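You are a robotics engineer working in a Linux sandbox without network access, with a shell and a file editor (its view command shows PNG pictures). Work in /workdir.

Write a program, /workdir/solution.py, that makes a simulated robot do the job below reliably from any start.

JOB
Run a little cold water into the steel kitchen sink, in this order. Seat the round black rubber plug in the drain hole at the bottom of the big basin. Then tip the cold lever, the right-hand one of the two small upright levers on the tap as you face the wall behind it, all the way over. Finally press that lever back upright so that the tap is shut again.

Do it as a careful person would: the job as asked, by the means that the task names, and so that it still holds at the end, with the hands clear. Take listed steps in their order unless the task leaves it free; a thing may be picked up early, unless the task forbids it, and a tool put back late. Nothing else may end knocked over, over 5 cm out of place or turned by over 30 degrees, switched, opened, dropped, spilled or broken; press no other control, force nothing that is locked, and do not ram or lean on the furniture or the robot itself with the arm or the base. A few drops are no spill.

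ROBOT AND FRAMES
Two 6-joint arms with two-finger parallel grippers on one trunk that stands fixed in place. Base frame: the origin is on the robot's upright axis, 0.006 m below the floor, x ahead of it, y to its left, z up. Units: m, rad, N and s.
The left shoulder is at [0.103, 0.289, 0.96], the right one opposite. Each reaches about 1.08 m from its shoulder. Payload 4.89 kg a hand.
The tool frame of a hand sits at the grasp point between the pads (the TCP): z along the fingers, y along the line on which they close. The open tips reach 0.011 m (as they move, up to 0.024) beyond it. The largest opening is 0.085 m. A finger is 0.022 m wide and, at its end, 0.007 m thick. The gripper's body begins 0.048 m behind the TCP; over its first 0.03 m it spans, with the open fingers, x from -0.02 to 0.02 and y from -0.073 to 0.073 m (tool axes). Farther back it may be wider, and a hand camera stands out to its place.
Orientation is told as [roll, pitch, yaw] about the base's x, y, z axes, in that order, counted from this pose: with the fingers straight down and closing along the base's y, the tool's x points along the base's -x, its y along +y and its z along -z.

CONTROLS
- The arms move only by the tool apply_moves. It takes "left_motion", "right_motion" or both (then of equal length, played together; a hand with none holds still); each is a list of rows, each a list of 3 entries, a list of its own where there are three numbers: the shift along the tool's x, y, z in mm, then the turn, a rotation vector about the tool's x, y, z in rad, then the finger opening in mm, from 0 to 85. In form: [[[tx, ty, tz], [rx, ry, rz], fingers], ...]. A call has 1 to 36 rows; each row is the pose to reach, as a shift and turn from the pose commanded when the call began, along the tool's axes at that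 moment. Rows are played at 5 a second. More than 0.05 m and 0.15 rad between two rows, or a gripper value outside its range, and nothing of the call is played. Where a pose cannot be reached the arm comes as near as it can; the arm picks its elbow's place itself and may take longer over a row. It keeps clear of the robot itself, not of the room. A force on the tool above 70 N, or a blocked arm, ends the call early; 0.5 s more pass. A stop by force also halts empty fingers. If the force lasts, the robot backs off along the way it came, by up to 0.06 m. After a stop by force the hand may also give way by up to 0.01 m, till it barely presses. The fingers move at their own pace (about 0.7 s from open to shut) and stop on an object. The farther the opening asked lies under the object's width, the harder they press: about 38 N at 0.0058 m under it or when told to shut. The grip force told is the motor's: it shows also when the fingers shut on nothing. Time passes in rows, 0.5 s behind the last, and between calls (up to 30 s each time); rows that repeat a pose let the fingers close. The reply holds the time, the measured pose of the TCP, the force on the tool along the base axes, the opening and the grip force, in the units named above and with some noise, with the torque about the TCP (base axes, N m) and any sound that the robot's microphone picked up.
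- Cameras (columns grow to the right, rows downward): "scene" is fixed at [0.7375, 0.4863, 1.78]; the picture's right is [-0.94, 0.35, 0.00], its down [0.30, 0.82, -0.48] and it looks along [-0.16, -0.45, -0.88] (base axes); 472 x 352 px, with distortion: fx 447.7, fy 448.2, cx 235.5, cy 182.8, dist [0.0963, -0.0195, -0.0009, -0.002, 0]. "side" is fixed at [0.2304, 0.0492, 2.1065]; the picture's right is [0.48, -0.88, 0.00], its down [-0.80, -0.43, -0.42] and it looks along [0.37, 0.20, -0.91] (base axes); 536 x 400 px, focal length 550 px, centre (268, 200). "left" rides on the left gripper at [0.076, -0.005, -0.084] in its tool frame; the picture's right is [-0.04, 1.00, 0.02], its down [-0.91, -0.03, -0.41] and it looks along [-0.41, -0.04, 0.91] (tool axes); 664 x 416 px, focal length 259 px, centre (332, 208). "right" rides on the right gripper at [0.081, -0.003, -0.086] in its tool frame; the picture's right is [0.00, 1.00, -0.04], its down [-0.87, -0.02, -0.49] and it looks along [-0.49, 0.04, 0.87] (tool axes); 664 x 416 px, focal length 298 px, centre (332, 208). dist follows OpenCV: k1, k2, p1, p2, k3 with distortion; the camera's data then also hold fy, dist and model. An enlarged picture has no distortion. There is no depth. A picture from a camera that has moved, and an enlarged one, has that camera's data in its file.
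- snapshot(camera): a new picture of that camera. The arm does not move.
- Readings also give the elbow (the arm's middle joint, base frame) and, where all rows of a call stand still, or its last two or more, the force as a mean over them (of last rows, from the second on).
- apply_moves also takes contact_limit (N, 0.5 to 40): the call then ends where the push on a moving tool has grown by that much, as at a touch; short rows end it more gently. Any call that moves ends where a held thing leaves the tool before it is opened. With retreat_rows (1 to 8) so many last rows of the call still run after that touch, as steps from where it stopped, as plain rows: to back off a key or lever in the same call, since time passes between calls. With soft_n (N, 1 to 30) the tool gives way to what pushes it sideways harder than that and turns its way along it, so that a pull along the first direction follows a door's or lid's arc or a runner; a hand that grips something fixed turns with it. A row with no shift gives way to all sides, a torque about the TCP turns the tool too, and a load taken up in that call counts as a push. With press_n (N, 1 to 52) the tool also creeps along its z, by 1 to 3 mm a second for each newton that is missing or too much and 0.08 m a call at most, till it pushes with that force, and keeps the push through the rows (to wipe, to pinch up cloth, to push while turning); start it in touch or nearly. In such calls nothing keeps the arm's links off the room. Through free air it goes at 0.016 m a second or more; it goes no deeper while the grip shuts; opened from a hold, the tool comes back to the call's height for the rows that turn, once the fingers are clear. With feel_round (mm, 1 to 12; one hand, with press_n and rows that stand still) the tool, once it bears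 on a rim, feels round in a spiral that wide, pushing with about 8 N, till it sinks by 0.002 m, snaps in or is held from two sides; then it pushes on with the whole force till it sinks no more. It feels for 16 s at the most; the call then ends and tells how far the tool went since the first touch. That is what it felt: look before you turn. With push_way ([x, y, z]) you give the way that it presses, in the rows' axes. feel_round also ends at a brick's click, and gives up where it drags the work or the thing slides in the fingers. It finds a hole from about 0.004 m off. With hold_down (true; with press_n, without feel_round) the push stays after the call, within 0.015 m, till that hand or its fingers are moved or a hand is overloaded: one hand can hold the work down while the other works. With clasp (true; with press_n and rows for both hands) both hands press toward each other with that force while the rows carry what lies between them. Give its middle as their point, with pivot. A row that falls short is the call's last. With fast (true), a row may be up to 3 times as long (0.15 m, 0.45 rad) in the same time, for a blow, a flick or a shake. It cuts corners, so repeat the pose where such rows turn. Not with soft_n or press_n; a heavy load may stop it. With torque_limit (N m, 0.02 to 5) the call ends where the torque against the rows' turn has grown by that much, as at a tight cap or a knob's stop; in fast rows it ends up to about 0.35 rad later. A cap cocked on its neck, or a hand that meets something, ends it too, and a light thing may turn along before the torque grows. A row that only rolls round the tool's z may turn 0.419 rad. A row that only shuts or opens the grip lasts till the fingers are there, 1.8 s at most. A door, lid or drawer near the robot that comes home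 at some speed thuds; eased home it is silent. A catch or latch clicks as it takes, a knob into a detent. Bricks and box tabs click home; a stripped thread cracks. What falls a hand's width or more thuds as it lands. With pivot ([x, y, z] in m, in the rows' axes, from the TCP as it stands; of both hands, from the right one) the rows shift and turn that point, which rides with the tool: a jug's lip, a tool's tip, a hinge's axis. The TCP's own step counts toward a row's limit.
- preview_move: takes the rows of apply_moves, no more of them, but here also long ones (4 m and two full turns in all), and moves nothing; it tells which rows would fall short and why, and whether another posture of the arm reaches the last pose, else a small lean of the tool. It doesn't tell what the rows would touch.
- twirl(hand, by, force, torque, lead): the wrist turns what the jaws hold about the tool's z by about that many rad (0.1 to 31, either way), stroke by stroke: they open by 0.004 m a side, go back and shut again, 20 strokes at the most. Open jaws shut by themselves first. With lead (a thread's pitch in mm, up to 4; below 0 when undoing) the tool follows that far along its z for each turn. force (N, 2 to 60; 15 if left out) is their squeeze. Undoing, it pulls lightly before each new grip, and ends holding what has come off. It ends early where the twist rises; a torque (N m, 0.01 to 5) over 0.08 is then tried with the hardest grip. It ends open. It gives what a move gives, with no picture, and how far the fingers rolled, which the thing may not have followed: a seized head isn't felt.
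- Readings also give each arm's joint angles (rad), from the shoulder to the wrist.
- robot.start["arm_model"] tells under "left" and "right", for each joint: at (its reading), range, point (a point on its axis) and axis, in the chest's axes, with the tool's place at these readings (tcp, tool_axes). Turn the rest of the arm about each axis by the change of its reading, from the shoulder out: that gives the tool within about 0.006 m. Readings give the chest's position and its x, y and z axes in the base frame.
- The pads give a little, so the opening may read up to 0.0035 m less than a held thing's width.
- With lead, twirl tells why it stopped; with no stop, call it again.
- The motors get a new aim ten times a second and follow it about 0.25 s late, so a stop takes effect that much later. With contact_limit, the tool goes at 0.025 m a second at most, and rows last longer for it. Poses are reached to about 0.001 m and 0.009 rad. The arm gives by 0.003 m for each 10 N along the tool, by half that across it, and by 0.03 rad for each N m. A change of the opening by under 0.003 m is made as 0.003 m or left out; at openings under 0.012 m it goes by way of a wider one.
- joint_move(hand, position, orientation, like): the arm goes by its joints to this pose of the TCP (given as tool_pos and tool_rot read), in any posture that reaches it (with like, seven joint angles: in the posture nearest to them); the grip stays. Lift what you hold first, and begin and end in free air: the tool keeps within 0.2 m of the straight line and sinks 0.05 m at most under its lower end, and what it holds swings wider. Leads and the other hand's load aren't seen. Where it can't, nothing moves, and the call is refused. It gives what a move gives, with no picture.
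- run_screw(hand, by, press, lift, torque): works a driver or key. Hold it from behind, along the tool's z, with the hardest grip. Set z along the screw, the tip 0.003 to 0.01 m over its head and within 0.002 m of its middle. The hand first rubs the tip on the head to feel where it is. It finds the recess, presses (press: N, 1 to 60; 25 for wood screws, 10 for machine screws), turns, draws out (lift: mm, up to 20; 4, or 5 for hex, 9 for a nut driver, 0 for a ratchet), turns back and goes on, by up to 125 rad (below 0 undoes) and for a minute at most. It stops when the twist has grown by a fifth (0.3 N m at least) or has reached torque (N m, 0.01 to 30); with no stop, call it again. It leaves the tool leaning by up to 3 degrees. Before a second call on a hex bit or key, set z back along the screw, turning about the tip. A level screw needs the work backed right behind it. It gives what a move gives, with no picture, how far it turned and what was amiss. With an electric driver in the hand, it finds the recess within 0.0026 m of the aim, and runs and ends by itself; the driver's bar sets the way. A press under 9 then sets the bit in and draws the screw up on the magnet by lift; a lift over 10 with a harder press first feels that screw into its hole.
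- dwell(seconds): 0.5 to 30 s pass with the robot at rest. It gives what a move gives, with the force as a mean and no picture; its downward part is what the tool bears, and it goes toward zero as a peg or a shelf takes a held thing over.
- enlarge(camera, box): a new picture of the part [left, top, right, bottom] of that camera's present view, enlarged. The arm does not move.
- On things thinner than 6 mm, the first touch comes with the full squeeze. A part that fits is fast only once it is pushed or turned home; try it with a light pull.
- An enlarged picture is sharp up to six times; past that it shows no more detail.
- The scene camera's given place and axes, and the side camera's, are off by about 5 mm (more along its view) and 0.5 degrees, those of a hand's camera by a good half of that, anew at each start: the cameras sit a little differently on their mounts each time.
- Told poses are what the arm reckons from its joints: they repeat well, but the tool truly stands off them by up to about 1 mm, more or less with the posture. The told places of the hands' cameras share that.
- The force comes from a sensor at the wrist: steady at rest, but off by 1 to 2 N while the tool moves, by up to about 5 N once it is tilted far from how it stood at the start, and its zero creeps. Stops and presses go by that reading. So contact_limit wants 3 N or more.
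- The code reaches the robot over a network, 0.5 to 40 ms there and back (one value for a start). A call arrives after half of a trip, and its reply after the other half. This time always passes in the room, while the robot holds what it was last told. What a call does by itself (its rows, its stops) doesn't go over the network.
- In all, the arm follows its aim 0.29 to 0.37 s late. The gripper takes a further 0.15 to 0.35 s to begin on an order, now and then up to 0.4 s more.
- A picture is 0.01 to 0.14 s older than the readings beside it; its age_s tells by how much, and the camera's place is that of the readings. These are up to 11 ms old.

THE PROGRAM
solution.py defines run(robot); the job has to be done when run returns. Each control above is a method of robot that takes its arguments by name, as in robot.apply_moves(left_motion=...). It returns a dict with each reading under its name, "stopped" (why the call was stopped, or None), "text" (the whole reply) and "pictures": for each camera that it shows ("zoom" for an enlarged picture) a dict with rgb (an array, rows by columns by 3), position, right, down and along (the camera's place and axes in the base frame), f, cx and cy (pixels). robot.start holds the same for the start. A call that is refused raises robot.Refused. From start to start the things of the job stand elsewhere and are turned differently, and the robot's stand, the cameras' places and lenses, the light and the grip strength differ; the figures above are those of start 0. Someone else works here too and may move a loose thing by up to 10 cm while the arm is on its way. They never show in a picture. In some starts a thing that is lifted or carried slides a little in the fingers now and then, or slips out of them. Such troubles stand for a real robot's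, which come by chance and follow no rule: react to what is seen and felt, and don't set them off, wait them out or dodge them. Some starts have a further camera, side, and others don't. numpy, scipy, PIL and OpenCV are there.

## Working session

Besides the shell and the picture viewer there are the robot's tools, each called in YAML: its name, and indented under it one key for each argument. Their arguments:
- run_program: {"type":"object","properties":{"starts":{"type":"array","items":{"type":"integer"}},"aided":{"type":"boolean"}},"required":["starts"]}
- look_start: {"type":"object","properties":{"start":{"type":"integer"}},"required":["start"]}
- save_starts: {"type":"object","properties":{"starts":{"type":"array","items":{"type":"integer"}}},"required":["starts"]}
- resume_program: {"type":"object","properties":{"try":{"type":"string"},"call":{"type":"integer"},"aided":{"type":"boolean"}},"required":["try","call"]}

Start 0 reads:
time_s: 0.0
left_tool_pos: [0.4988, 0.4237, 1.2005]
left_tool_rot: [0.0, 0.0, -0.001]
left_contact_force: [0.0, 0.0, 0.0]
left_ft_torque: [0.0, 0.0, 0.0]
left_opening: 0.0853
left_finger_force: 0.1
left_joint angles: [-0.319, -0.162, 0.0, 1.571, 1.408, 1.571, -0.319]
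left_elbow: [-0.0029, 0.392, 1.3791]
right_tool_pos: [0.3864, -0.034, 1.1842]
right_tool_rot: [0.0, 0.0, 0.0]
right_contact_force: [0.0, 0.0, 0.0]
right_ft_torque: [0.0, 0.0, 0.0]
right_opening: 0.0853
right_finger_force: 0.1
right_joint angles: [0.6, -0.005, 0.0, 1.47, 1.464, 1.571, 0.6]
right_elbow: [0.0538, -0.4151, 1.3851]
chest position: [-0.0001, -0.0001, 0.96]
chest axes: [[1.0, -0.0002, 0.0], [0.0002, 1.0, 0.0], [0.0, 0.0, 1.0]]
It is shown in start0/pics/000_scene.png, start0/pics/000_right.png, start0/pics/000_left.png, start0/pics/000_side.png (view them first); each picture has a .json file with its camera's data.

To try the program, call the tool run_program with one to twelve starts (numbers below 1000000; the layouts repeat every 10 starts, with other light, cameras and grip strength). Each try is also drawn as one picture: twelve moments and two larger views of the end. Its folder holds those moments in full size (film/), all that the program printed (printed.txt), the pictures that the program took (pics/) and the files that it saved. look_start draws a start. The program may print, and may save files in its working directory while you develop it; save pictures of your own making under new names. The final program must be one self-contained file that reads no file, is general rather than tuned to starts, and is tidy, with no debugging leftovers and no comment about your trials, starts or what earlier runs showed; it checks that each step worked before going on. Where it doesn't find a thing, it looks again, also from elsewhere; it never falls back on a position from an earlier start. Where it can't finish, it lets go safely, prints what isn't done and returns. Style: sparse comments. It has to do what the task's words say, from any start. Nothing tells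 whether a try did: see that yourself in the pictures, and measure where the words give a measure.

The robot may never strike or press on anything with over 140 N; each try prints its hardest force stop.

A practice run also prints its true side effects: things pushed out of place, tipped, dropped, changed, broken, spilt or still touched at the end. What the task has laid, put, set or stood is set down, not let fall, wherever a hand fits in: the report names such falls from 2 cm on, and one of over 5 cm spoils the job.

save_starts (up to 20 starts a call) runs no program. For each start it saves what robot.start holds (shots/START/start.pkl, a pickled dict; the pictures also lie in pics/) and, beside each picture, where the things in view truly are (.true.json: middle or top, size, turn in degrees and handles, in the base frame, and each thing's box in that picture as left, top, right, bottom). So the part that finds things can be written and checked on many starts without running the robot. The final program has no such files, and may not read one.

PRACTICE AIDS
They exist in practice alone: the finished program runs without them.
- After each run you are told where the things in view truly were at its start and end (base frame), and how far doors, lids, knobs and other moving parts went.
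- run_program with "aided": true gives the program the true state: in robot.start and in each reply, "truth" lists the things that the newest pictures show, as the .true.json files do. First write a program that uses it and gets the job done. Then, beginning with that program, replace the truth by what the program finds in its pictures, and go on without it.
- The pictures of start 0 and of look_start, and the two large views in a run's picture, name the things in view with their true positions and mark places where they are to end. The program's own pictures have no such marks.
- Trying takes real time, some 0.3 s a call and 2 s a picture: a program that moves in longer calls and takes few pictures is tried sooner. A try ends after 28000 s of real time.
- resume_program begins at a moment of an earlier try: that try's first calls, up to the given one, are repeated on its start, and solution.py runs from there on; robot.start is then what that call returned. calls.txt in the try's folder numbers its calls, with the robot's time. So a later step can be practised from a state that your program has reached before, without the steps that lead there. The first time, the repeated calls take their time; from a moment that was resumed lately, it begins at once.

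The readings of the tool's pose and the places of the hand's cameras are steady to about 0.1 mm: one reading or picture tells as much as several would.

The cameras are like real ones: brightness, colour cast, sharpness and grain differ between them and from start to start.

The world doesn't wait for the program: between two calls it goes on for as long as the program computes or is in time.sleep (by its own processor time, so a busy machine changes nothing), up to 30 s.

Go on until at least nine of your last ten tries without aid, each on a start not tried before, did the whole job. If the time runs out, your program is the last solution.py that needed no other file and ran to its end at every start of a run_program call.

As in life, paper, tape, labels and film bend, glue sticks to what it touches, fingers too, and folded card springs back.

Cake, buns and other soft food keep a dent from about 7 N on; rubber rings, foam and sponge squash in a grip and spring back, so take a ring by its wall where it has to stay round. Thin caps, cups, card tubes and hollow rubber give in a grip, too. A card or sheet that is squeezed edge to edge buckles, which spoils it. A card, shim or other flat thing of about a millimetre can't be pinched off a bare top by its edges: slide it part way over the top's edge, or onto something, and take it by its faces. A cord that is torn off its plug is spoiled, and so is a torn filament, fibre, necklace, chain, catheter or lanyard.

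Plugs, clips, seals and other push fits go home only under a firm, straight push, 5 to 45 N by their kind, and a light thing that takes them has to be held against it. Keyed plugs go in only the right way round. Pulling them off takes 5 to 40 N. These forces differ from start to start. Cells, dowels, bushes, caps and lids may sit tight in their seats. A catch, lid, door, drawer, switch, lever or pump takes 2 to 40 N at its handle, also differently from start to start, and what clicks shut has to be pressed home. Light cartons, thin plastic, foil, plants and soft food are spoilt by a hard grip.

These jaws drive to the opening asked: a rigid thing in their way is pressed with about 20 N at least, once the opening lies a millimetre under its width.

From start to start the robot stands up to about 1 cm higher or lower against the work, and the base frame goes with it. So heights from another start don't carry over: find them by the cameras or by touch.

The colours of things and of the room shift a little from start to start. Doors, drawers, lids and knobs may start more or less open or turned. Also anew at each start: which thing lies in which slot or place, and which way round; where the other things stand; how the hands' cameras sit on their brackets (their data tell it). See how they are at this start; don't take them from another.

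```bash
cd /workdir && ls -laR . | head -50 && cat start0/pics/*.json
```

```text
.:
total 16
drwxr-xr-x  4 agent agent 4096 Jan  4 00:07 .
drwxr-xr-x 22 root  root  4096 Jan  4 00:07 ..
drwxr-xr-x  2 agent agent 4096 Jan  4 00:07 pics
drwxr-xr-x  3 agent agent 4096 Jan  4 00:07 start0

./pics:
total 8
drwxr-xr-x 2 agent agent 4096 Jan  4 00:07 .
drwxr-xr-x 4 agent agent 4096 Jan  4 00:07 ..

./start0:
total 12
drwxr-xr-x 3 agent agent 4096 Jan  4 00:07 .
drwxr-xr-x 4 agent agent 4096 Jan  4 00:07 ..
drwxr-xr-x 2 agent agent 4096 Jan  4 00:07 pics

./start0/pics:
total 1372
drwxr-xr-x 2 agent agent   4096 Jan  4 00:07 .
drwxr-xr-x 3 agent agent   4096 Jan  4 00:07 ..
-rw-r--r-- 1 agent agent    200 Jan  1  1970 000_left.json
-rw-r--r-- 1 agent agent 419196 Jan  1  1970 000_left.png
-rw-r--r-- 1 agent agent    198 Jan  1  1970 000_right.json
-rw-r--r-- 1 agent agent 372357 Jan  1  1970 000_right.png
-rw-r--r-- 1 agent agent    275 Jan  1  1970 000_scene.json
-rw-r--r-- 1 agent agent 255299 Jan  1  1970 000_scene.png
-rw-r--r-- 1 agent agent    198 Jan  1  1970 000_side.json
-rw-r--r-- 1 agent agent 324289 Jan  1  1970 000_side.png
{"position": [0.4218, 0.4188, 1.2848], "right": [0.0411, 0.9989, -0.0251], "down": [0.9128, -0.0273, 0.4074], "along": [0.4062, -0.0397, -0.9129], "f": 258.9, "cx": 332.0, "cy": 208.0, "age_s": 0.051}{"position": [0.3052, -0.0379, 1.2701], "right": [-0.0032, 0.999, 0.0431], "down": [0.8706, -0.0184, 0.4917], "along": [0.492, 0.0391, -0.8698], "f": 297.8, "cx": 332.0, "cy": 208.0, "age_s": 0.047}{"position": [0.7375, 0.4863, 1.78], "right": [-0.9381, 0.3463, 0.0], "down": [0.3045, 0.8249, -0.4763], "along": [-0.1649, -0.4468, -0.8793], "f": 447.7, "cx": 235.5, "cy": 182.8, "fy": 448.2, "dist": [0.0963, -0.0195, -0.0009, -0.002, 0], "model": "radial",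 "age_s": 0.074}{"position": [0.2304, 0.0492, 2.1065], "right": [0.4754, -0.8798, 0.0], "down": [-0.7966, -0.4305, -0.4244], "along": [0.3734, 0.2018, -0.9055], "f": 549.5, "cx": 268.0, "cy": 200.0, "age_s": 0.076}
```

View /workdir/start0/pics/000_scene.png

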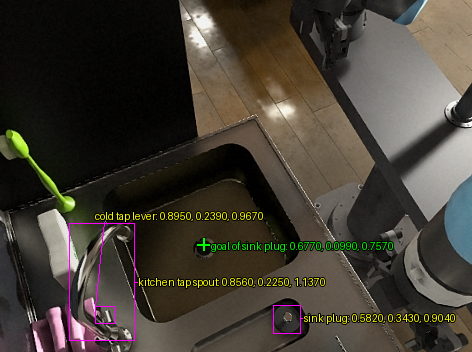

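View /workdir/start0/pics/000_right.png

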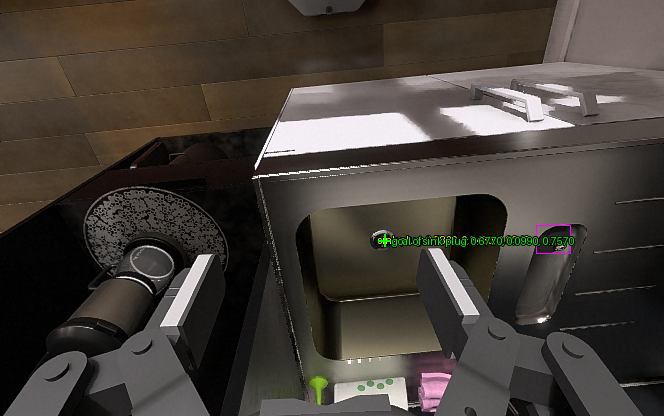

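View /workdir/start0/pics/000_left.png

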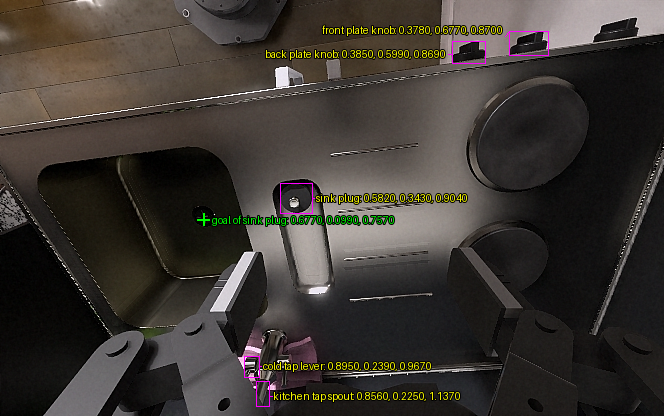

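View /workdir/start0/pics/000_side.png

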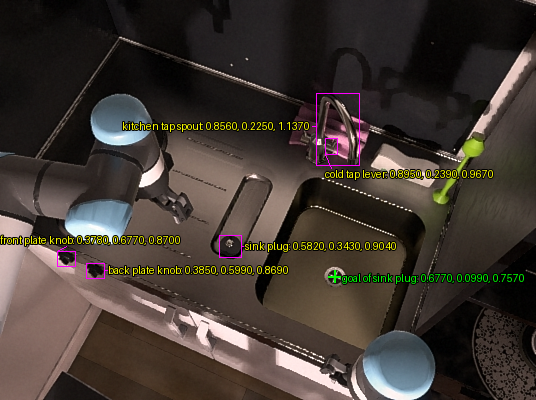

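save_starts:
  starts: [0,1,2,3,4,5,6,7,8,9,10,11,12,13,14,15,16,17,18,19]

```text
shots/0: start.pkl, pics/000_scene.true.json, pics/000_right.true.json, pics/000_left.true.json, pics/000_side.true.json
shots/1: start.pkl, pics/000_scene.true.json, pics/000_right.true.json, pics/000_left.true.json, pics/000_side.true.json
shots/2: start.pkl, pics/000_scene.true.json, pics/000_right.true.json, pics/000_left.true.json, pics/000_side.true.json
shots/3: start.pkl, pics/000_scene.true.json, pics/000_right.true.json, pics/000_left.true.json, pics/000_side.true.json
shots/4: start.pkl, pics/000_scene.true.json, pics/000_right.true.json, pics/000_left.true.json, pics/000_side.true.json
shots/5: start.pkl, pics/000_scene.true.json, pics/000_right.true.json, pics/000_left.true.json, pics/000_side.true.json
shots/6: start.pkl, pics/000_scene.true.json, pics/000_right.true.json, pics/000_left.true.json, pics/000_side.true.json
shots/7: start.pkl, pics/000_scene.true.json, pics/000_right.true.json, pics/000_left.true.json, pics/000_side.true.json
shots/8: start.pkl, pics/000_scene.true.json, pics/000_right.true.json, pics/000_left.true.json, pics/000_side.true.json
shots/9: start.pkl, pics/000_scene.true.json, pics/000_right.true.json, pics/000_left.true.json, pics/000_side.true.json
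shots/10: start.pkl, pics/000_scene.true.json, pics/000_right.true.json, pics/000_left.true.json, pics/000_side.true.json
shots/11: start.pkl, pics/000_scene.true.json, pics/000_right.true.json, pics/000_left.true.json, pics/000_side.true.json
shots/12: start.pkl, pics/000_scene.true.json, pics/000_right.true.json, pics/000_left.true.json, pics/000_side.true.json
shots/13: start.pkl, pics/000_scene.true.json, pics/000_right.true.json, pics/000_left.true.json, pics/000_side.true.json
shots/14: start.pkl, pics/000_scene.true.json, pics/000_right.true.json, pics/000_left.true.json, pics/000_side.true.json
shots/15: start.pkl, pics/000_scene.true.json, pics/000_right.true.json, pics/000_left.true.json, pics/000_side.true.json
shots/16: start.pkl, pics/000_scene.true.json, pics/000_right.true.json, pics/000_left.true.json, pics/000_side.true.json
shots/17: start.pkl, pics/000_scene.true.json, pics/000_right.true.json, pics/000_left.true.json, pics/000_side.true.json
shots/18: start.pkl, pics/000_scene.true.json, pics/000_right.true.json, pics/000_left.true.json, pics/000_side.true.json
shots/19: start.pkl, pics/000_scene.true.json, pics/000_right.true.json, pics/000_left.true.json, pics/000_side.true.json
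```

```bash
cd /workdir && ls shots/0 shots/0/pics && for f in shots/0/pics/*.true.json; do echo $f; cat $f; echo; done; python3 -c "
import pickle
s=pickle.load(open('shots/0/start.pkl','rb'))
for k,v in s.items():
    if k=='pictures':
        for c,p in v.items():
            print(c,{a:(b if a!='rgb' else b.shape) for a,b in p.items()})
    else: print(k,':',v)
"; nproc; free -g; python3 -c "import cv2,scipy,numpy;print(cv2.__version__,scipy.__version__,numpy.__version__)"; pip list 2>/dev/null
```

```text
shots/0:
pics
start.pkl

shots/0/pics:
000_left.json
000_left.png
000_left.true.json
000_right.json
000_right.png
000_right.true.json
000_scene.json
000_scene.png
000_scene.true.json
000_side.json
000_side.png
000_side.true.json
shots/0/pics/000_left.true.json
{"time_s": 0.0, "things": [{"name": "sink plug", "centre": [0.582, 0.343, 0.904], "size": [0.052, 0.052, 0.025], "yaw": 160.0, "tilt": 0, "foot_top_z": [0.892, 0.917], "handles": [[0.582, 0.343, 0.913]], "box": [280, 183, 312, 213]}, {"name": "kitchen plug hole", "top": [0.677, 0.099, 0.757], "size": [0.024, 0.024], "yaw": -85.0}, {"name": "cold tap lever", "centre": [0.895, 0.239, 0.967], "handles": [[0.893, 0.232, 0.999]], "moves": "turns", "axis": [0.09, -1.0, 0.0], "pivot": [0.892, 0.271, 0.964], "now": 0.0, "shut_open": [0.0, 75.0], "box": [244, 356, 259, 377]}, {"name": "back plate knob", "centre": [0.385, 0.599, 0.869], "handles": [[0.38, 0.598, 0.869]], "moves": "turns", "axis": [1.0, 0.09, 0.0], "pivot": [0.394, 0.6, 0.869], "now": 0.0, "shut_open": [0.0, 210.0], "box": [452, 41, 485, 63]}, {"name": "kitchen tap spout", "centre": [0.856, 0.225, 1.137], "handles": [[0.851, 0.22, 1.194]], "moves": "turns", "axis": [0.0, 0.0, 1.0], "pivot": [0.892, 0.271, 0.996], "now": 0.0, "shut_open": [-35.0, 20.0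], "box": [256, 381, 269, 406]}, {"name": "front plate knob", "centre": [0.378, 0.677, 0.87], "handles": [[0.373, 0.677, 0.87]], "moves": "turns", "axis": [1.0, 0.09, 0.0], "pivot": [0.387, 0.678, 0.87], "now": 0.0, "shut_open": [0.0, 210.0], "box": [509, 31, 548, 55]}]}
shots/0/pics/000_right.true.json
{"time_s": 0.0, "things": [{"name": "sink plug", "centre": [0.582, 0.343, 0.904], "size": [0.052, 0.052, 0.025], "yaw": 160.0, "tilt": 0, "foot_top_z": [0.892, 0.917], "handles": [[0.582, 0.343, 0.913]], "box": [536, 225, 570, 253]}, {"name": "kitchen plug hole", "top": [0.677, 0.099, 0.757], "size": [0.024, 0.024], "yaw": -85.0}, {"name": "cold tap lever", "centre": [0.895, 0.239, 0.967], "handles": [[0.893, 0.232, 0.999]], "moves": "turns", "axis": [0.09, -1.0, 0.0], "pivot": [0.892, 0.271, 0.964], "now": 0.0, "shut_open": [0.0, 75.0]}, {"name": "back plate knob", "centre": [0.385, 0.599, 0.869], "handles": [[0.38, 0.598, 0.869]], "moves": "turns", "axis": [1.0, 0.09, 0.0], "pivot": [0.394, 0.6, 0.869], "now": 0.0, "shut_open": [0.0, 210.0]}, {"name": "kitchen tap spout", "centre": [0.856, 0.225, 1.137], "handles": [[0.851, 0.22, 1.194]], "moves": "turns", "axis": [0.0, 0.0, 1.0], "pivot": [0.892, 0.271, 0.996], "now": 0.0, "shut_open": [-35.0, 20.0]}, {"name": "front plate knob", "centre": [0.378, 0.677, 0.87], "handles": [[0.373, 0.677, 0.87]], "moves": "turns", "axis": [1.0, 0.09, 0.0], "pivot": [0.387, 0.678, 0.87], "now": 0.0, "shut_open": [0.0, 210.0]}]}
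shots/0/pics/000_scene.true.json
{"time_s": 0.0, "things": [{"name": "sink plug", "centre": [0.582, 0.343, 0.904], "size": [0.052, 0.052, 0.025], "yaw": 160.0, "tilt": 0, "foot_top_z": [0.892, 0.917], "handles": [[0.582, 0.343, 0.913]], "box": [273, 305, 300, 333]}, {"name": "kitchen plug hole", "top": [0.677, 0.099, 0.757], "size": [0.024, 0.024], "yaw": -85.0}, {"name": "cold tap lever", "centre": [0.895, 0.239, 0.967], "handles": [[0.893, 0.232, 0.999]], "moves": "turns", "axis": [0.09, -1.0, 0.0], "pivot": [0.892, 0.271, 0.964], "now": 0.0, "shut_open": [0.0, 75.0], "box": [95, 306, 114, 323]}, {"name": "back plate knob", "centre": [0.385, 0.599, 0.869], "handles": [[0.38, 0.598, 0.869]], "moves": "turns", "axis": [1.0, 0.09, 0.0], "pivot": [0.394, 0.6, 0.869], "now": 0.0, "shut_open": [0.0, 210.0]}, {"name": "kitchen tap spout", "centre": [0.856, 0.225, 1.137], "handles": [[0.851, 0.22, 1.194]], "moves": "turns", "axis": [0.0, 0.0, 1.0], "pivot": [0.892, 0.271, 0.996], "now": 0.0, "shut_open": [-35.0, 20.0], "box": [69, 223, 134, 340]}, {"name": "front plate knob", "centre": [0.378, 0.677, 0.87], "handles": [[0.373, 0.677, 0.87]], "moves": "turns", "axis": [1.0, 0.09, 0.0], "pivot": [0.387, 0.678, 0.87], "now": 0.0, "shut_open": [0.0, 210.0]}]}
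shots/0/pics/000_side.true.json
{"time_s": 0.0, "things": [{"name": "sink plug", "centre": [0.582, 0.343, 0.904], "size": [0.052, 0.052, 0.025], "yaw": 160.0, "tilt": 0, "foot_top_z": [0.892, 0.917], "handles": [[0.582, 0.343, 0.913]], "box": [219, 235, 241, 257]}, {"name": "kitchen plug hole", "top": [0.677, 0.099, 0.757], "size": [0.024, 0.024], "yaw": -85.0}, {"name": "cold tap lever", "centre": [0.895, 0.239, 0.967], "handles": [[0.893, 0.232, 0.999]], "moves": "turns", "axis": [0.09, -1.0, 0.0], "pivot": [0.892, 0.271, 0.964], "now": 0.0, "shut_open": [0.0, 75.0], "box": [325, 138, 337, 154]}, {"name": "back plate knob", "centre": [0.385, 0.599, 0.869], "handles": [[0.38, 0.598, 0.869]], "moves": "turns", "axis": [1.0, 0.09, 0.0], "pivot": [0.394, 0.6, 0.869], "now": 0.0, "shut_open": [0.0, 210.0], "box": [86, 263, 104, 278]}, {"name": "kitchen tap spout", "centre": [0.856, 0.225, 1.137], "handles": [[0.851, 0.22, 1.194]], "moves": "turns", "axis": [0.0, 0.0, 1.0], "pivot": [0.892, 0.271, 0.996], "now": 0.0, "shut_open": [-35.0, 20.0], "box": [316, 93, 359, 165]}, {"name": "front plate knob", "centre": [0.378, 0.677, 0.87], "handles": [[0.373, 0.677, 0.87]], "moves": "turns", "axis": [1.0, 0.09, 0.0], "pivot": [0.387, 0.678, 0.87], "now": 0.0, "shut_open": [0.0, 210.0], "box": [57, 251, 75, 266]}]}
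stopped : None
text : time_s: 0.0
left_tool_pos: [0.4988, 0.4237, 1.2005]
left_tool_rot: [0.0, 0.0, -0.001]
left_contact_force: [0.0, 0.0, 0.0]
left_ft_torque: [0.0, 0.0, 0.0]
left_opening: 0.0853
left_finger_force: 0.1
left_joint angles: [-0.319, -0.162, 0.0, 1.571, 1.408, 1.571, -0.319]
left_elbow: [-0.0029, 0.392, 1.3791]
right_tool_pos: [0.3864, -0.034, 1.1842]
right_tool_rot: [0.0, 0.0, 0.0]
right_contact_force: [0.0, 0.0, 0.0]
right_ft_torque: [0.0, 0.0, 0.0]
right_opening: 0.0853
right_finger_force: 0.1
right_joint angles: [0.6, -0.005, 0.0, 1.47, 1.464, 1.571, 0.6]
right_elbow: [0.0538, -0.4151, 1.3851]
chest position: [-0.0001, -0.0001, 0.96]
chest axes: [[1.0, -0.0002, 0.0], [0.0002, 1.0, 0.0], [0.0, 0.0, 1.0]]
time_s : 0.0
left_tool_pos : [0.4988, 0.4237, 1.2005]
left_tool_rot : [0.0, 0.0, -0.001]
left_contact_force : [0.0, 0.0, 0.0]
left_ft_torque : [0.0, 0.0, 0.0]
left_opening : 0.0853
left_finger_force : 0.1
left_joint angles : [-0.319, -0.162, 0.0, 1.571, 1.408, 1.571, -0.319]
left_elbow : [-0.0029, 0.392, 1.3791]
right_tool_pos : [0.3864, -0.034, 1.1842]
right_tool_rot : [0.0, 0.0, 0.0]
right_contact_force : [0.0, 0.0, 0.0]
right_ft_torque : [0.0, 0.0, 0.0]
right_opening : 0.0853
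right_finger_force : 0.1
right_joint angles : [0.6, -0.005, 0.0, 1.47, 1.464, 1.571, 0.6]
right_elbow : [0.0538, -0.4151, 1.3851]
chest position : [-0.0001, -0.0001, 0.96]
chest axes : [[1.0, -0.0002, 0.0], [0.0002, 1.0, 0.0], [0.0, 0.0, 1.0]]
scene {'position': array([0.7375, 0.4863, 1.78  ]), 'right': array([-0.9381,  0.3463,  0.    ]), 'down': array([ 0.3045,  0.8249, -0.4763]), 'along': array([-0.1649, -0.4468, -0.8793]), 'f': 447.7, 'cx': 235.5, 'cy': 182.8, 'fy': 448.2, 'dist': array([ 0.0963, -0.0195, -0.0009, -0.002 ,  0.    ]), 'model': 'radial', 'age_s': 0.074, 'rgb': (352, 472, 3)}
right {'position': array([ 0.3052, -0.0379,  1.2701]), 'right': array([-0.0032,  0.999 ,  0.0431]), 'down': array([ 0.8706, -0.0184,  0.4917]), 'along': array([ 0.492 ,  0.0391, -0.8698]), 'f': 297.8, 'cx': 332.0, 'cy': 208.0, 'age_s': 0.047, 'rgb': (416, 664, 3)}
left {'position': array([0.4218, 0.4188, 1.2848]), 'right': array([ 0.0411,  0.9989, -0.0251]), 'down': array([ 0.9128, -0.0273,  0.4074]), 'along': array([ 0.4062, -0.0397, -0.9129]), 'f': 258.9, 'cx': 332.0, 'cy': 208.0, 'age_s': 0.051, 'rgb': (416, 664, 3)}
side {'position': array([0.2304, 0.0492, 2.1065]), 'right': array([ 0.4754, -0.8798,  0.    ]), 'down': array([-0.7966, -0.4305, -0.4244]), 'along': array([ 0.3734,  0.2018, -0.9055]), 'f': 549.5, 'cx': 268.0, 'cy': 200.0, 'age_s': 0.076, 'rgb': (400, 536, 3)}
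arm_model : {'left': {'at': [-0.3187, -0.16284, 0.0, 1.57115, 1.40796, 1.57132, -0.31992], 'range': [[-2.96706, 2.96706], [-1.65806, 1.95477], [0.0, 0.0], [0.03491, 2.86234], [-1.15192, 4.76475], [-2.96706, 2.96706], [-3.05433, 3.05433]], 'point': [[0.06, 0.42, 0.0], [0.1032, 0.2889, 0.0], [0.1032, 0.2889, 0.0], [-0.0033, 0.3918, 0.4194], [0.3641, 0.5129, 0.4828], [0.4039, 0.3923, 0.4828], [0.4988, 0.4237, 0.3828]], 'axis': [[0.0, 0.0, -1.0], [-0.3133, 0.9497, 0.0], [0.0, 0.0, 0.0], [-0.3133, 0.9497, 0.0], [0.3133, -0.9497, 0.0], [0.9497, 0.3133, -0.0004], [0.0005, -0.0005, 1.0]], 'slides': [False, False, False, False, False, False, False], 'tcp': [0.4987, 0.4238, 0.2407], 'tool_axes': [[-1.0, 0.0012, 0.0005], [0.0012, 1.0, 0.0005], [-0.0005, 0.0005, -1.0]]}, 'right': {'at': [0.60092, -0.00489, 0.0, 1.46974, 1.46398, 1.5708, 0.60074], 'range': [[-2.96706, 2.96706], [-1.65806, 1.95477], [0.0, 0.0], [0.03491, 2.86234], [-1.15192, 4.76475], [-2.96706, 2.96706], [-3.05433, 3.05433]], 'point': [[0.06, -0.42, 0.0], [-0.018, -0.3062, 0.0], [-0.018, -0.3062, 0.0], [0.0543, -0.4154, 0.425], [0.3759, -0.195, 0.4664], [0.3041, -0.0903, 0.4664], [0.3865, -0.0338, 0.3664]], 'axis': [[0.0, 0.0, 1.0], [-0.5653, 0.8249, 0.0], [0.0, 0.0, 0.0], [-0.5653, 0.8249, 0.0], [0.5653, -0.8249, 0.0], [-0.8249, -0.5653, 0.0009], [-0.0007, -0.0005, -1.0]], 'slides': [False, False, False, False, False, False, False], 'tcp': [0.3864, -0.0339, 0.2243], 'tool_axes': [[-1.0, -0.0001, 0.0007], [-0.0001, 1.0, -0.0005], [-0.0007, -0.0005, -1.0]]}}
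2
               total        used        free      shared  buff/cache   available
Mem:               3           0           3           0           0           3
Swap:              0           0           0
4.12.0 1.16.1 2.3.5
```

```bash
cd /workdir && mkdir -p dev && cat > dev/summ.py <<'E'
import pickle,json,glob,sys,numpy as np
for s in range(20):
    st=pickle.load(open(f'shots/{s}/start.pkl','rb'))
    T={}
    for f in glob.glob(f'shots/{s}/pics/*.true.json'):
        for t in json.load(open(f))['things']:
            T.setdefault(t['name'],t)
    p=T['sink plug'];h=T['kitchen plug hole'];l=T['cold tap lever'];sp=T['kitchen tap spout']
    print(s,'plug',p['centre'],p['size'],p['tilt'],p['foot_top_z'],'hole',h['top'],h['size'],h['yaw'],'\n   lever',l['handles'],l['pivot'],l['axis'],l['now'],l['shut_open'],'spout',sp['now'],sp['handles'],'\n   L',st['left_tool_pos'],'R',st['right_tool_pos'],list(st['pictures']),[n for n in T if n not in ('sink plug','kitchen plug hole','cold tap lever','kitchen tap spout','back plate knob','front plate knob')])
    print('   ',[(c,p['rgb'].shape[:2],p['f'],np.round(p['position'],2).tolist()) for c,p in st['pictures'].items()])
E
python3 dev/summ.py
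```

```text
0 plug [0.582, 0.343, 0.904] [0.052, 0.052, 0.025] 0 [0.892, 0.917] hole [0.677, 0.099, 0.757] [0.024, 0.024] -85.0 
   lever [[0.893, 0.232, 0.999]] [0.892, 0.271, 0.964] [0.09, -1.0, 0.0] 0.0 [0.0, 75.0] spout 0.0 [[0.851, 0.22, 1.194]] 
   L [0.4988, 0.4237, 1.2005] R [0.3864, -0.034, 1.1842] ['scene', 'right', 'left', 'side'] []
    [('scene', (352, 472), 447.7, [0.74, 0.49, 1.78]), ('right', (416, 664), 297.8, [0.31, -0.04, 1.27]), ('left', (416, 664), 258.9, [0.42, 0.42, 1.28]), ('side', (400, 536), 549.5, [0.23, 0.05, 2.11])]
1 plug [0.626, 0.07, 0.904] [0.052, 0.052, 0.025] 0 [0.891, 0.916] hole [0.663, -0.2, 0.756] [0.024, 0.024] -97.0 
   lever [[0.901, -0.113, 0.999]] [0.909, -0.075, 0.964] [-0.11, -0.99, 0.0] 0.0 [0.0, 75.0] spout 0.0 [[0.858, -0.117, 1.194]] 
   L [0.5206, 0.2075, 1.165] R [0.5096, -0.2323, 1.1504] ['scene', 'right', 'left', 'side'] ['hob timer knob']
    [('scene', (352, 472), 375.7, [0.62, -0.08, 1.82]), ('right', (416, 664), 256.1, [0.43, -0.23, 1.23]), ('left', (416, 664), 289.0, [0.44, 0.21, 1.25]), ('side', (400, 536), 481.9, [0.08, -0.57, 1.25])]
2 plug [0.619, 0.095, 0.901] [0.052, 0.052, 0.025] 0 [0.889, 0.914] hole [0.665, -0.166, 0.754] [0.024, 0.024] -96.0 
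   lever [[0.902, -0.076, 0.996]] [0.909, -0.037, 0.961] [-0.1, -1.0, 0.0] 0.0 [0.0, 75.0] spout 0.0 [[0.859, -0.08, 1.192]] 
   L [0.4478, 0.1556, 1.2263] R [0.484, -0.2822, 1.1689] ['scene', 'right', 'left', 'side'] []
    [('scene', (352, 472), 390.5, [0.54, -0.13, 1.81]), ('right', (416, 664), 304.0, [0.41, -0.28, 1.25]), ('left', (416, 664), 319.5, [0.37, 0.16, 1.31]), ('side', (400, 536), 519.9, [0.35, 0.53, 1.48])]
3 plug [0.715, 0.129, 0.89] [0.052, 0.052, 0.025] 0 [0.878, 0.903] hole [0.632, -0.125, 0.743] [0.024, 0.024] -94.0 
   lever [[0.866, -0.028, 0.985]] [0.872, 0.011, 0.95] [-0.07, -1.0, 0.0] 0.0 [0.0, 75.0] spout 0.0 [[0.823, -0.034, 1.18]] 
   L [0.5314, 0.1779, 1.1611] R [0.4414, -0.173, 1.2234] ['scene', 'right', 'left', 'side'] ['hot tap lever', 'dish brush']
    [('scene', (352, 472), 368.0, [0.49, 0.06, 1.76]), ('right', (416, 664), 313.4, [0.36, -0.17, 1.31]), ('left', (416, 664), 263.6, [0.45, 0.18, 1.25]), ('side', (400, 536), 475.5, [0.11, -0.51, 1.3])]
4 plug [0.691, 0.248, 0.906] [0.052, 0.052, 0.025] 0 [0.893, 0.918] hole [0.608, -0.007, 0.758] [0.024, 0.024] -94.0 
   lever [[0.842, 0.09, 1.001]] [0.848, 0.129, 0.966] [-0.07, -1.0, 0.0] 0.0 [0.0, 75.0] spout 0.0 [[0.799, 0.084, 1.196]] 
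   L [0.5601, 0.3649, 1.1561] R [0.382, -0.0662, 1.2232] ['scene', 'right', 'left', 'side'] ['hot tap lever']
    [('scene', (352, 472), 412.8, [0.77, 0.37, 1.78]), ('right', (416, 664), 307.1, [0.31, -0.07, 1.31]), ('left', (416, 664), 298.0, [0.48, 0.37, 1.24]), ('side', (400, 536), 549.5, [0.06, 0.68, 1.3])]
5 plug [0.704, 0.167, 0.898] [0.052, 0.052, 0.025] 0 [0.886, 0.911] hole [0.614, -0.088, 0.751] [0.024, 0.024] -90.0 
   lever [[0.841, 0.024, 0.993]] [0.845, 0.063, 0.958] [-0.01, -1.0, 0.0] 0.0 [0.0, 75.0] spout 0.0 [[0.799, 0.015, 1.188]] 
   L [0.499, 0.2546, 1.1473] R [0.5263, -0.1923, 1.1707] ['scene', 'right', 'left', 'side'] ['dish brush', 'microwave door', 'hot tap lever', 'sponge']
    [('scene', (352, 472), 482.9, [0.64, 0.27, 2.11]), ('right', (416, 664), 261.7, [0.45, -0.19, 1.25]), ('left', (416, 664), 275.3, [0.42, 0.25, 1.23]), ('side', (400, 536), 549.5, [0.07, 0.57, 1.21])]
6 plug [0.676, 0.481, 0.893] [0.052, 0.052, 0.025] 0 [0.88, 0.905] hole [0.659, 0.216, 0.745] [0.024, 0.024] -83.0 
   lever [[0.871, 0.356, 0.988]] [0.87, 0.395, 0.953] [0.12, -0.99, 0.0] 0.0 [0.0, 75.0] spout 0.0 [[0.83, 0.342, 1.183]] 
   L [0.443, 0.3959, 1.1809] R [0.3879, -0.0066, 1.1867] ['scene', 'right', 'left', 'side'] ['microwave door']
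    [('scene', (352, 472), 392.9, [0.63, 0.36, 1.84]), ('right', (416, 664), 286.2, [0.3, -0.01, 1.27]), ('left', (416, 664), 293.2, [0.37, 0.39, 1.26]), ('side', (400, 536), 549.5, [-0.06, 0.72, 1.24])]
Traceback (most recent call last):
  File "/workdir/dev/summ.py", line 8, in <module>
    p=T['sink plug'];h=T['kitchen plug hole'];l=T['cold tap lever'];sp=T['kitchen tap spout']
                                                                       ~^^^^^^^^^^^^^^^^^^^^^
KeyError: 'kitchen tap spout'
```

```bash
cd /workdir && sed -i "s/sp=T\['kitchen tap spout'\]/sp=T.get('kitchen tap spout',{'now':None,'handles':None})/; s/l=T\['cold tap lever'\]/l=T.get('cold tap lever',dict.fromkeys(['handles','pivot','axis','now','shut_open']))/" dev/summ.py && python3 dev/summ.py | tail -n +29; python3 -c "
import json,glob
for s in (3,5):
  T={}
  for f in glob.glob(f'shots/{s}/pics/*.true.json'):
    for t in json.load(open(f))['things']: T[t['name']]=t
  for t in T.values(): print(t)
"
cat > dev/mont.py <<'E'
import pickle,sys,numpy as np,cv2
cam=sys.argv[1]; ss=[int(x) for x in sys.argv[2].split(',')]
ims=[]
for s in ss:
    st=pickle.load(open(f'shots/{s}/start.pkl','rb'))
    if cam in st['pictures']:
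        im=st['pictures'][cam]['rgb'][:,:,::-1].copy()
    else: im=np.zeros_like(ims[0])
    cv2.putText(im,str(s),(5,20),0,0.7,(0,255,255),2); ims.append(im)
n=int(sys.argv[3])
while len(ims)%n: ims.append(np.zeros_like(ims[0]))
cv2.imwrite(f'dev/m_{cam}.png',np.vstack([np.hstack(ims[i:i+n]) for i in range(0,len(ims),n)]))
E
python3 dev/mont.py scene 0,1,2,3,4,5,6,7,8,9,10,11 4; python3 dev/mont.py left 1,2,3,4,5,6,7,8,9 3; python3 dev/mont.py right 1,2,3,4,5,6,7,8,9 3
```

```text
7 plug [0.917, 0.54, 0.889] [0.052, 0.052, 0.025] 0 [0.876, 0.901] hole [0.857, 0.28, 0.742] [0.024, 0.024] -92.0 
   lever [[1.088, 0.385, 0.984]] [1.093, 0.424, 0.949] [-0.04, -1.0, 0.0] 0.0 [0.0, 75.0] spout None None 
   L [0.5048, 0.4563, 1.1415] R [0.4708, -0.0565, 1.176] ['scene', 'right', 'left', 'side'] ['microwave door']
    [('scene', (352, 472), 374.4, [0.79, 0.49, 1.88]), ('right', (416, 664), 259.0, [0.39, -0.06, 1.26]), ('left', (416, 664), 267.9, [0.42, 0.45, 1.22]), ('side', (400, 536), 475.3, [0.06, 0.78, 1.22])]
8 plug [0.685, 0.123, 0.902] [0.052, 0.052, 0.025] 0 [0.889, 0.914] hole [0.651, -0.122, 0.754] [0.024, 0.024] -97.0 
   lever [[0.89, -0.036, 0.997]] [0.897, 0.002, 0.962] [-0.12, -0.99, 0.0] 0.0 [0.0, 75.0] spout 0.0 [[0.847, -0.04, 1.192]] 
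   L [0.5847, 0.2353, 1.1437] R [0.5242, -0.1989, 1.1827] ['scene', 'right', 'left', 'side'] ['hot tap lever', 'dish brush']
    [('scene', (352, 472), 328.2, [0.37, -0.04, 1.73]), ('right', (416, 664), 286.5, [0.44, -0.2, 1.26]), ('left', (416, 664), 267.5, [0.51, 0.23, 1.22]), ('side', (400, 536), 549.5, [0.76, 0.42, 2.06])]
9 plug [0.55, 0.229, 0.906] [0.052, 0.052, 0.025] 0 [0.894, 0.919] hole [0.615, -0.038, 0.759] [0.024, 0.024] -93.0 
   lever [[0.847, 0.066, 1.001]] [0.852, 0.105, 0.966] [-0.04, -1.0, 0.0] 0.0 [0.0, 75.0] spout 0.0 [[0.804, 0.059, 1.196]] 
   L [0.4779, 0.2934, 1.1523] R [0.449, -0.1525, 1.1738] ['scene', 'right', 'left', 'side'] ['microwave door', 'dish brush', 'hot tap lever']
    [('scene', (352, 472), 492.7, [0.17, 0.0, 2.1]), ('right', (416, 664), 259.5, [0.36, -0.16, 1.26]), ('left', (416, 664), 266.0, [0.4, 0.29, 1.24]), ('side', (400, 536), 503.0, [0.74, 0.3, 1.77])]
10 plug [0.546, 0.19, 0.89] [0.052, 0.052, 0.025] 0 [0.878, 0.903] hole [0.64, -0.055, 0.743] [0.024, 0.024] -85.0 
   lever [[0.856, 0.078, 0.985]] [0.856, 0.118, 0.95] [0.09, -1.0, 0.0] 0.0 [0.0, 75.0] spout 0.0 [[0.815, 0.066, 1.18]] 
   L [0.5257, 0.339, 1.2113] R [0.5374, -0.1588, 1.1787] ['scene', 'right', 'left', 'side'] ['dish brush']
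    [('scene', (352, 472), 406.9, [0.59, 0.19, 1.8]), ('right', (416, 664), 296.5, [0.45, -0.16, 1.26]), ('left', (416, 664), 281.2, [0.44, 0.33, 1.3]), ('side', (400, 536), 482.5, [0.3, -0.55, 1.4])]
11 plug [0.588, 0.175, 0.899] [0.052, 0.052, 0.025] 0 [0.886, 0.911] hole [0.625, -0.095, 0.752] [0.024, 0.024] -97.0 
   lever [[0.863, -0.008, 0.994]] [0.871, 0.031, 0.959] [-0.11, -0.99, 0.0] 0.0 [0.0, 75.0] spout 0.0 [[0.82, -0.012, 1.189]] 
   L [0.5167, 0.2173, 1.2031] R [0.4218, -0.2166, 1.2018] ['scene', 'right', 'left', 'side'] ['microwave door']
    [('scene', (352, 472), 396.3, [0.61, 0.06, 1.81]), ('right', (416, 664), 263.4, [0.34, -0.22, 1.29]), ('left', (416, 664), 258.4, [0.43, 0.22, 1.29]), ('side', (400, 536), 549.5, [0.01, 0.51, 1.22])]
12 plug [0.579, 0.2, 0.889] [0.052, 0.052, 0.025] 0 [0.877, 0.902] hole [0.625, -0.062, 0.742] [0.024, 0.024] -96.0 
   lever [[0.862, 0.029, 0.984]] [0.869, 0.067, 0.949] [-0.1, -1.0, 0.0] 0.0 [0.0, 75.0] spout 0.0 [[0.819, 0.024, 1.179]] 
   L [0.4759, 0.2961, 1.1947] R [0.4506, -0.1477, 1.2068] ['scene', 'right', 'left', 'side'] ['microwave door']
    [('scene', (352, 472), 473.4, [0.58, 0.2, 1.79]), ('right', (416, 664), 321.0, [0.37, -0.15, 1.29]), ('left', (416, 664), 267.0, [0.39, 0.29, 1.28]), ('side', (400, 536), 549.5, [-0.01, 0.57, 1.2])]
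13 plug [0.715, 0.129, 0.905] [0.052, 0.052, 0.025] 0 [0.893, 0.918] hole [0.632, -0.125, 0.758] [0.024, 0.024] -94.0 
   lever [[0.866, -0.028, 1.0]] [0.872, 0.011, 0.965] [-0.07, -1.0, 0.0] 0.0 [0.0, 75.0] spout 0.0 [[0.823, -0.034, 1.195]] 
   L [0.455, 0.1354, 1.2149] R [0.526, -0.1932, 1.1665] ['scene', 'right', 'left', 'side'] ['dish brush', 'microwave door', 'sponge']
    [('scene', (352, 472), 468.7, [0.64, 0.29, 1.73]), ('right', (416, 664), 314.5, [0.45, -0.2, 1.25]), ('left', (416, 664), 313.3, [0.37, 0.13, 1.3]), ('side', (400, 536), 549.5, [0.19, -0.01, 2.05])]
14 plug [0.684, 0.148, 0.901] [0.052, 0.052, 0.025] 0 [0.889, 0.914] hole [0.6, -0.107, 0.754] [0.024, 0.024] -94.0 
   lever [[0.835, -0.01, 0.996]] [0.841, 0.029, 0.961] [-0.07, -1.0, 0.0] 0.0 [0.0, 75.0] spout 0.0 [[0.792, -0.016, 1.191]] 
   L [0.4938, 0.2658, 1.1926] R [0.4274, -0.2052, 1.1783] ['scene', 'right', 'left', 'side'] ['dish brush']
    [('scene', (352, 472), 431.4, [0.68, 0.3, 1.73]), ('right', (416, 664), 268.8, [0.35, -0.21, 1.26]), ('left', (416, 664), 275.0, [0.41, 0.27, 1.28]), ('side', (400, 536), 479.6, [0.14, -0.58, 1.23])]
15 plug [0.805, 0.266, 0.892] [0.052, 0.052, 0.025] 0 [0.88, 0.905] hole [0.714, 0.011, 0.745] [0.024, 0.024] -90.0 
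   lever [[0.942, 0.123, 0.987]] [0.945, 0.162, 0.952] [-0.01, -1.0, 0.0] 0.0 [0.0, 75.0] spout None None 
   L [0.4512, 0.3322, 1.2017] R [0.4603, -0.1142, 1.1663] ['scene', 'right', 'left', 'side'] ['microwave door']
    [('scene', (352, 472), 269.1, [0.74, 0.19, 1.83]), ('right', (416, 664), 259.0, [0.38, -0.12, 1.25]), ('left', (416, 664), 288.8, [0.37, 0.33, 1.28]), ('side', (400, 536), 525.9, [0.27, -0.55, 1.28])]
16 plug [0.676, 0.481, 0.898] [0.052, 0.052, 0.025] 0 [0.886, 0.911] hole [0.659, 0.216, 0.751] [0.024, 0.024] -83.0 
   lever [[0.871, 0.356, 0.993]] [0.87, 0.395, 0.958] [0.12, -0.99, 0.0] 0.0 [0.0, 75.0] spout 0.0 [[0.83, 0.342, 1.188]] 
   L [0.5371, 0.4973, 1.1308] R [0.4741, -0.0046, 1.1416] ['scene', 'right', 'left', 'side'] ['hot tap lever', 'microwave door']
    [('scene', (352, 472), 331.1, [0.38, 0.14, 1.74]), ('right', (416, 664), 282.1, [0.4, -0.01, 1.23]), ('left', (416, 664), 317.6, [0.45, 0.5, 1.21]), ('side', (400, 536), 549.5, [0.06, 0.71, 1.29])]
17 plug [0.917, 0.54, 0.898] [0.052, 0.052, 0.025] 0 [0.885, 0.91] hole [0.857, 0.28, 0.75] [0.024, 0.024] -92.0 
   lever [[1.088, 0.385, 0.993]] [1.093, 0.424, 0.958] [-0.04, -1.0, 0.0] 0.0 [0.0, 75.0] spout None None 
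   L [0.4904, 0.5724, 1.1401] R [0.3872, 0.0263, 1.2203] ['scene', 'right', 'left', 'side'] []
    [('scene', (352, 472), 332.7, [0.64, 0.39, 1.93]), ('right', (416, 664), 290.4, [0.31, 0.02, 1.3]), ('left', (416, 664), 264.0, [0.41, 0.58, 1.22]), ('side', (400, 536), 486.6, [0.15, 0.95, 1.33])]
18 plug [0.785, 0.111, 0.889] [0.052, 0.052, 0.025] 0 [0.877, 0.902] hole [0.75, -0.134, 0.742] [0.024, 0.024] -97.0 
   lever [[0.989, -0.048, 0.984]] [0.997, -0.01, 0.949] [-0.12, -0.99, 0.0] 0.0 [0.0, 75.0] spout None None 
   L [0.5039, 0.2455, 1.2225] R [0.5157, -0.2198, 1.1269] ['scene', 'right', 'left', 'side'] []
    [('scene', (352, 472), 424.3, [0.94, 0.21, 1.8]), ('right', (416, 664), 289.5, [0.43, -0.22, 1.21]), ('left', (416, 664), 292.4, [0.43, 0.25, 1.3]), ('side', (400, 536), 519.9, [0.22, -0.62, 1.34])]
19 plug [0.55, 0.229, 0.899] [0.052, 0.052, 0.025] 0 [0.887, 0.912] hole [0.615, -0.038, 0.752] [0.024, 0.024] -93.0 
   lever [[0.847, 0.066, 0.994]] [0.852, 0.105, 0.959] [-0.04, -1.0, 0.0] 0.0 [0.0, 75.0] spout 0.0 [[0.804, 0.059, 1.189]] 
   L [0.5739, 0.3209, 1.133] R [0.465, -0.0928, 1.1989] ['scene', 'right', 'left', 'side'] ['hot tap lever', 'dish brush', 'microwave door']
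    [('scene', (352, 472), 317.3, [0.43, 0.14, 1.8]), ('right', (416, 664), 276.9, [0.39, -0.09, 1.28]), ('left', (416, 664), 288.3, [0.5, 0.32, 1.22]), ('side', (400, 536), 549.5, [0.0, 0.65, 1.23])]
{'name': 'sink plug', 'centre': [0.715, 0.129, 0.89], 'size': [0.052, 0.052, 0.025], 'yaw': -94.0, 'tilt': 0, 'foot_top_z': [0.878, 0.903], 'handles': [[0.715, 0.129, 0.899]], 'box': [273, 248, 304, 276]}
{'name': 'kitchen plug hole', 'top': [0.632, -0.125, 0.743], 'size': [0.024, 0.024], 'yaw': -94.0}
{'name': 'cold tap lever', 'centre': [0.869, -0.022, 0.953], 'handles': [[0.866, -0.028, 0.985]], 'moves': 'turns', 'axis': [-0.07, -1.0, 0.0], 'pivot': [0.872, 0.011, 0.95], 'now': 0.0, 'shut_open': [0.0, 75.0], 'box': [161, 346, 196, 384]}
{'name': 'kitchen tap spout', 'centre': [0.829, -0.029, 1.123], 'handles': [[0.823, -0.034, 1.18]], 'moves': 'turns', 'axis': [0.0, 0.0, 1.0], 'pivot': [0.872, 0.011, 0.982], 'now': 0.0, 'shut_open': [-35.0, 20.0], 'box': [169, 377, 201, 416]}
{'name': 'back plate knob', 'centre': [0.422, 0.414, 0.855], 'handles': [[0.417, 0.414, 0.855]], 'moves': 'turns', 'axis': [1.0, -0.07, 0.0], 'pivot': [0.431, 0.413, 0.855], 'now': 0.0, 'shut_open': [0.0, 210.0], 'box': [495, 79, 530, 98]}
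{'name': 'hot tap lever', 'centre': [0.874, 0.043, 0.953], 'handles': [[0.872, 0.05, 0.985]], 'moves': 'turns', 'axis': [-0.07, -1.0, 0.0], 'pivot': [0.872, 0.011, 0.95], 'now': 0.0, 'shut_open': [0.0, 75.0], 'box': [216, 351, 235, 391]}
{'name': 'dish brush', 'centre': [0.826, -0.28, 1.024], 'size': [0.04, 0.046, 0.264], 'yaw': -81.0, 'tilt': 0, 'foot_top_z': [0.892, 1.156], 'box': [0, 284, 63, 336]}
{'name': 'sink plug', 'centre': [0.704, 0.167, 0.898], 'size': [0.052, 0.052, 0.025], 'yaw': 94.0, 'tilt': 0, 'foot_top_z': [0.886, 0.911], 'handles': [[0.704, 0.167, 0.907]], 'box': [263, 274, 296, 304]}
{'name': 'kitchen plug hole', 'top': [0.614, -0.088, 0.751], 'size': [0.024, 0.024], 'yaw': -90.0}
{'name': 'cold tap lever', 'centre': [0.844, 0.03, 0.961], 'handles': [[0.841, 0.024, 0.993]], 'moves': 'turns', 'axis': [-0.01, -1.0, 0.0], 'pivot': [0.845, 0.063, 0.958], 'now': 0.0, 'shut_open': [0.0, 75.0]}
{'name': 'kitchen tap spout', 'centre': [0.804, 0.02, 1.131], 'handles': [[0.799, 0.015, 1.188]], 'moves': 'turns', 'axis': [0.0, 0.0, 1.0], 'pivot': [0.845, 0.063, 0.99], 'now': 0.0, 'shut_open': [-35.0, 20.0]}
{'name': 'dish brush', 'centre': [0.86, -0.261, 1.032], 'size': [0.04, 0.046, 0.264], 'yaw': -93.0, 'tilt': 0, 'foot_top_z': [0.9, 1.164], 'box': [0, 342, 51, 389]}
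{'name': 'back plate knob', 'centre': [0.371, 0.436, 0.863], 'handles': [[0.365, 0.436, 0.863]], 'moves': 'turns', 'axis': [1.0, -0.01, 0.0], 'pivot': [0.379, 0.436, 0.863], 'now': 0.0, 'shut_open': [0.0, 210.0], 'box': [487, 38, 528, 59]}
{'name': 'microwave door', 'centre': [0.609, -0.562, 1.304], 'handles': [[0.574, -0.713, 1.305]], 'moves': 'turns', 'axis': [0.0, 0.0, -1.0], 'pivot': [0.599, -0.382, 1.178], 'now': 0.0, 'shut_open': [0.0, 96.0]}
{'name': 'front plate knob', 'centre': [0.371, 0.515, 0.864], 'handles': [[0.366, 0.515, 0.864]], 'moves': 'turns', 'axis': [1.0, -0.01, 0.0], 'pivot': [0.38, 0.515, 0.864], 'now': 0.0, 'shut_open': [0.0, 210.0], 'box': [554, 41, 601, 62]}
{'name': 'hot tap lever', 'centre': [0.845, 0.095, 0.961], 'handles': [[0.842, 0.102, 0.993]], 'moves': 'turns', 'axis': [-0.01, -1.0, 0.0], 'pivot': [0.845, 0.063, 0.958], 'now': 0.0, 'shut_open': [0.0, 75.0], 'box': [216, 380, 236, 416]}
{'name': 'sponge', 'centre': [0.883, -0.147, 0.928], 'corners': [[0.901, -0.223, 0.948], [0.901, -0.074, 0.915], [0.866, -0.074, 0.914], [0.865, -0.222, 0.947]], 'top_z': 0.966, 'box': [31, 356, 135, 396]}
```

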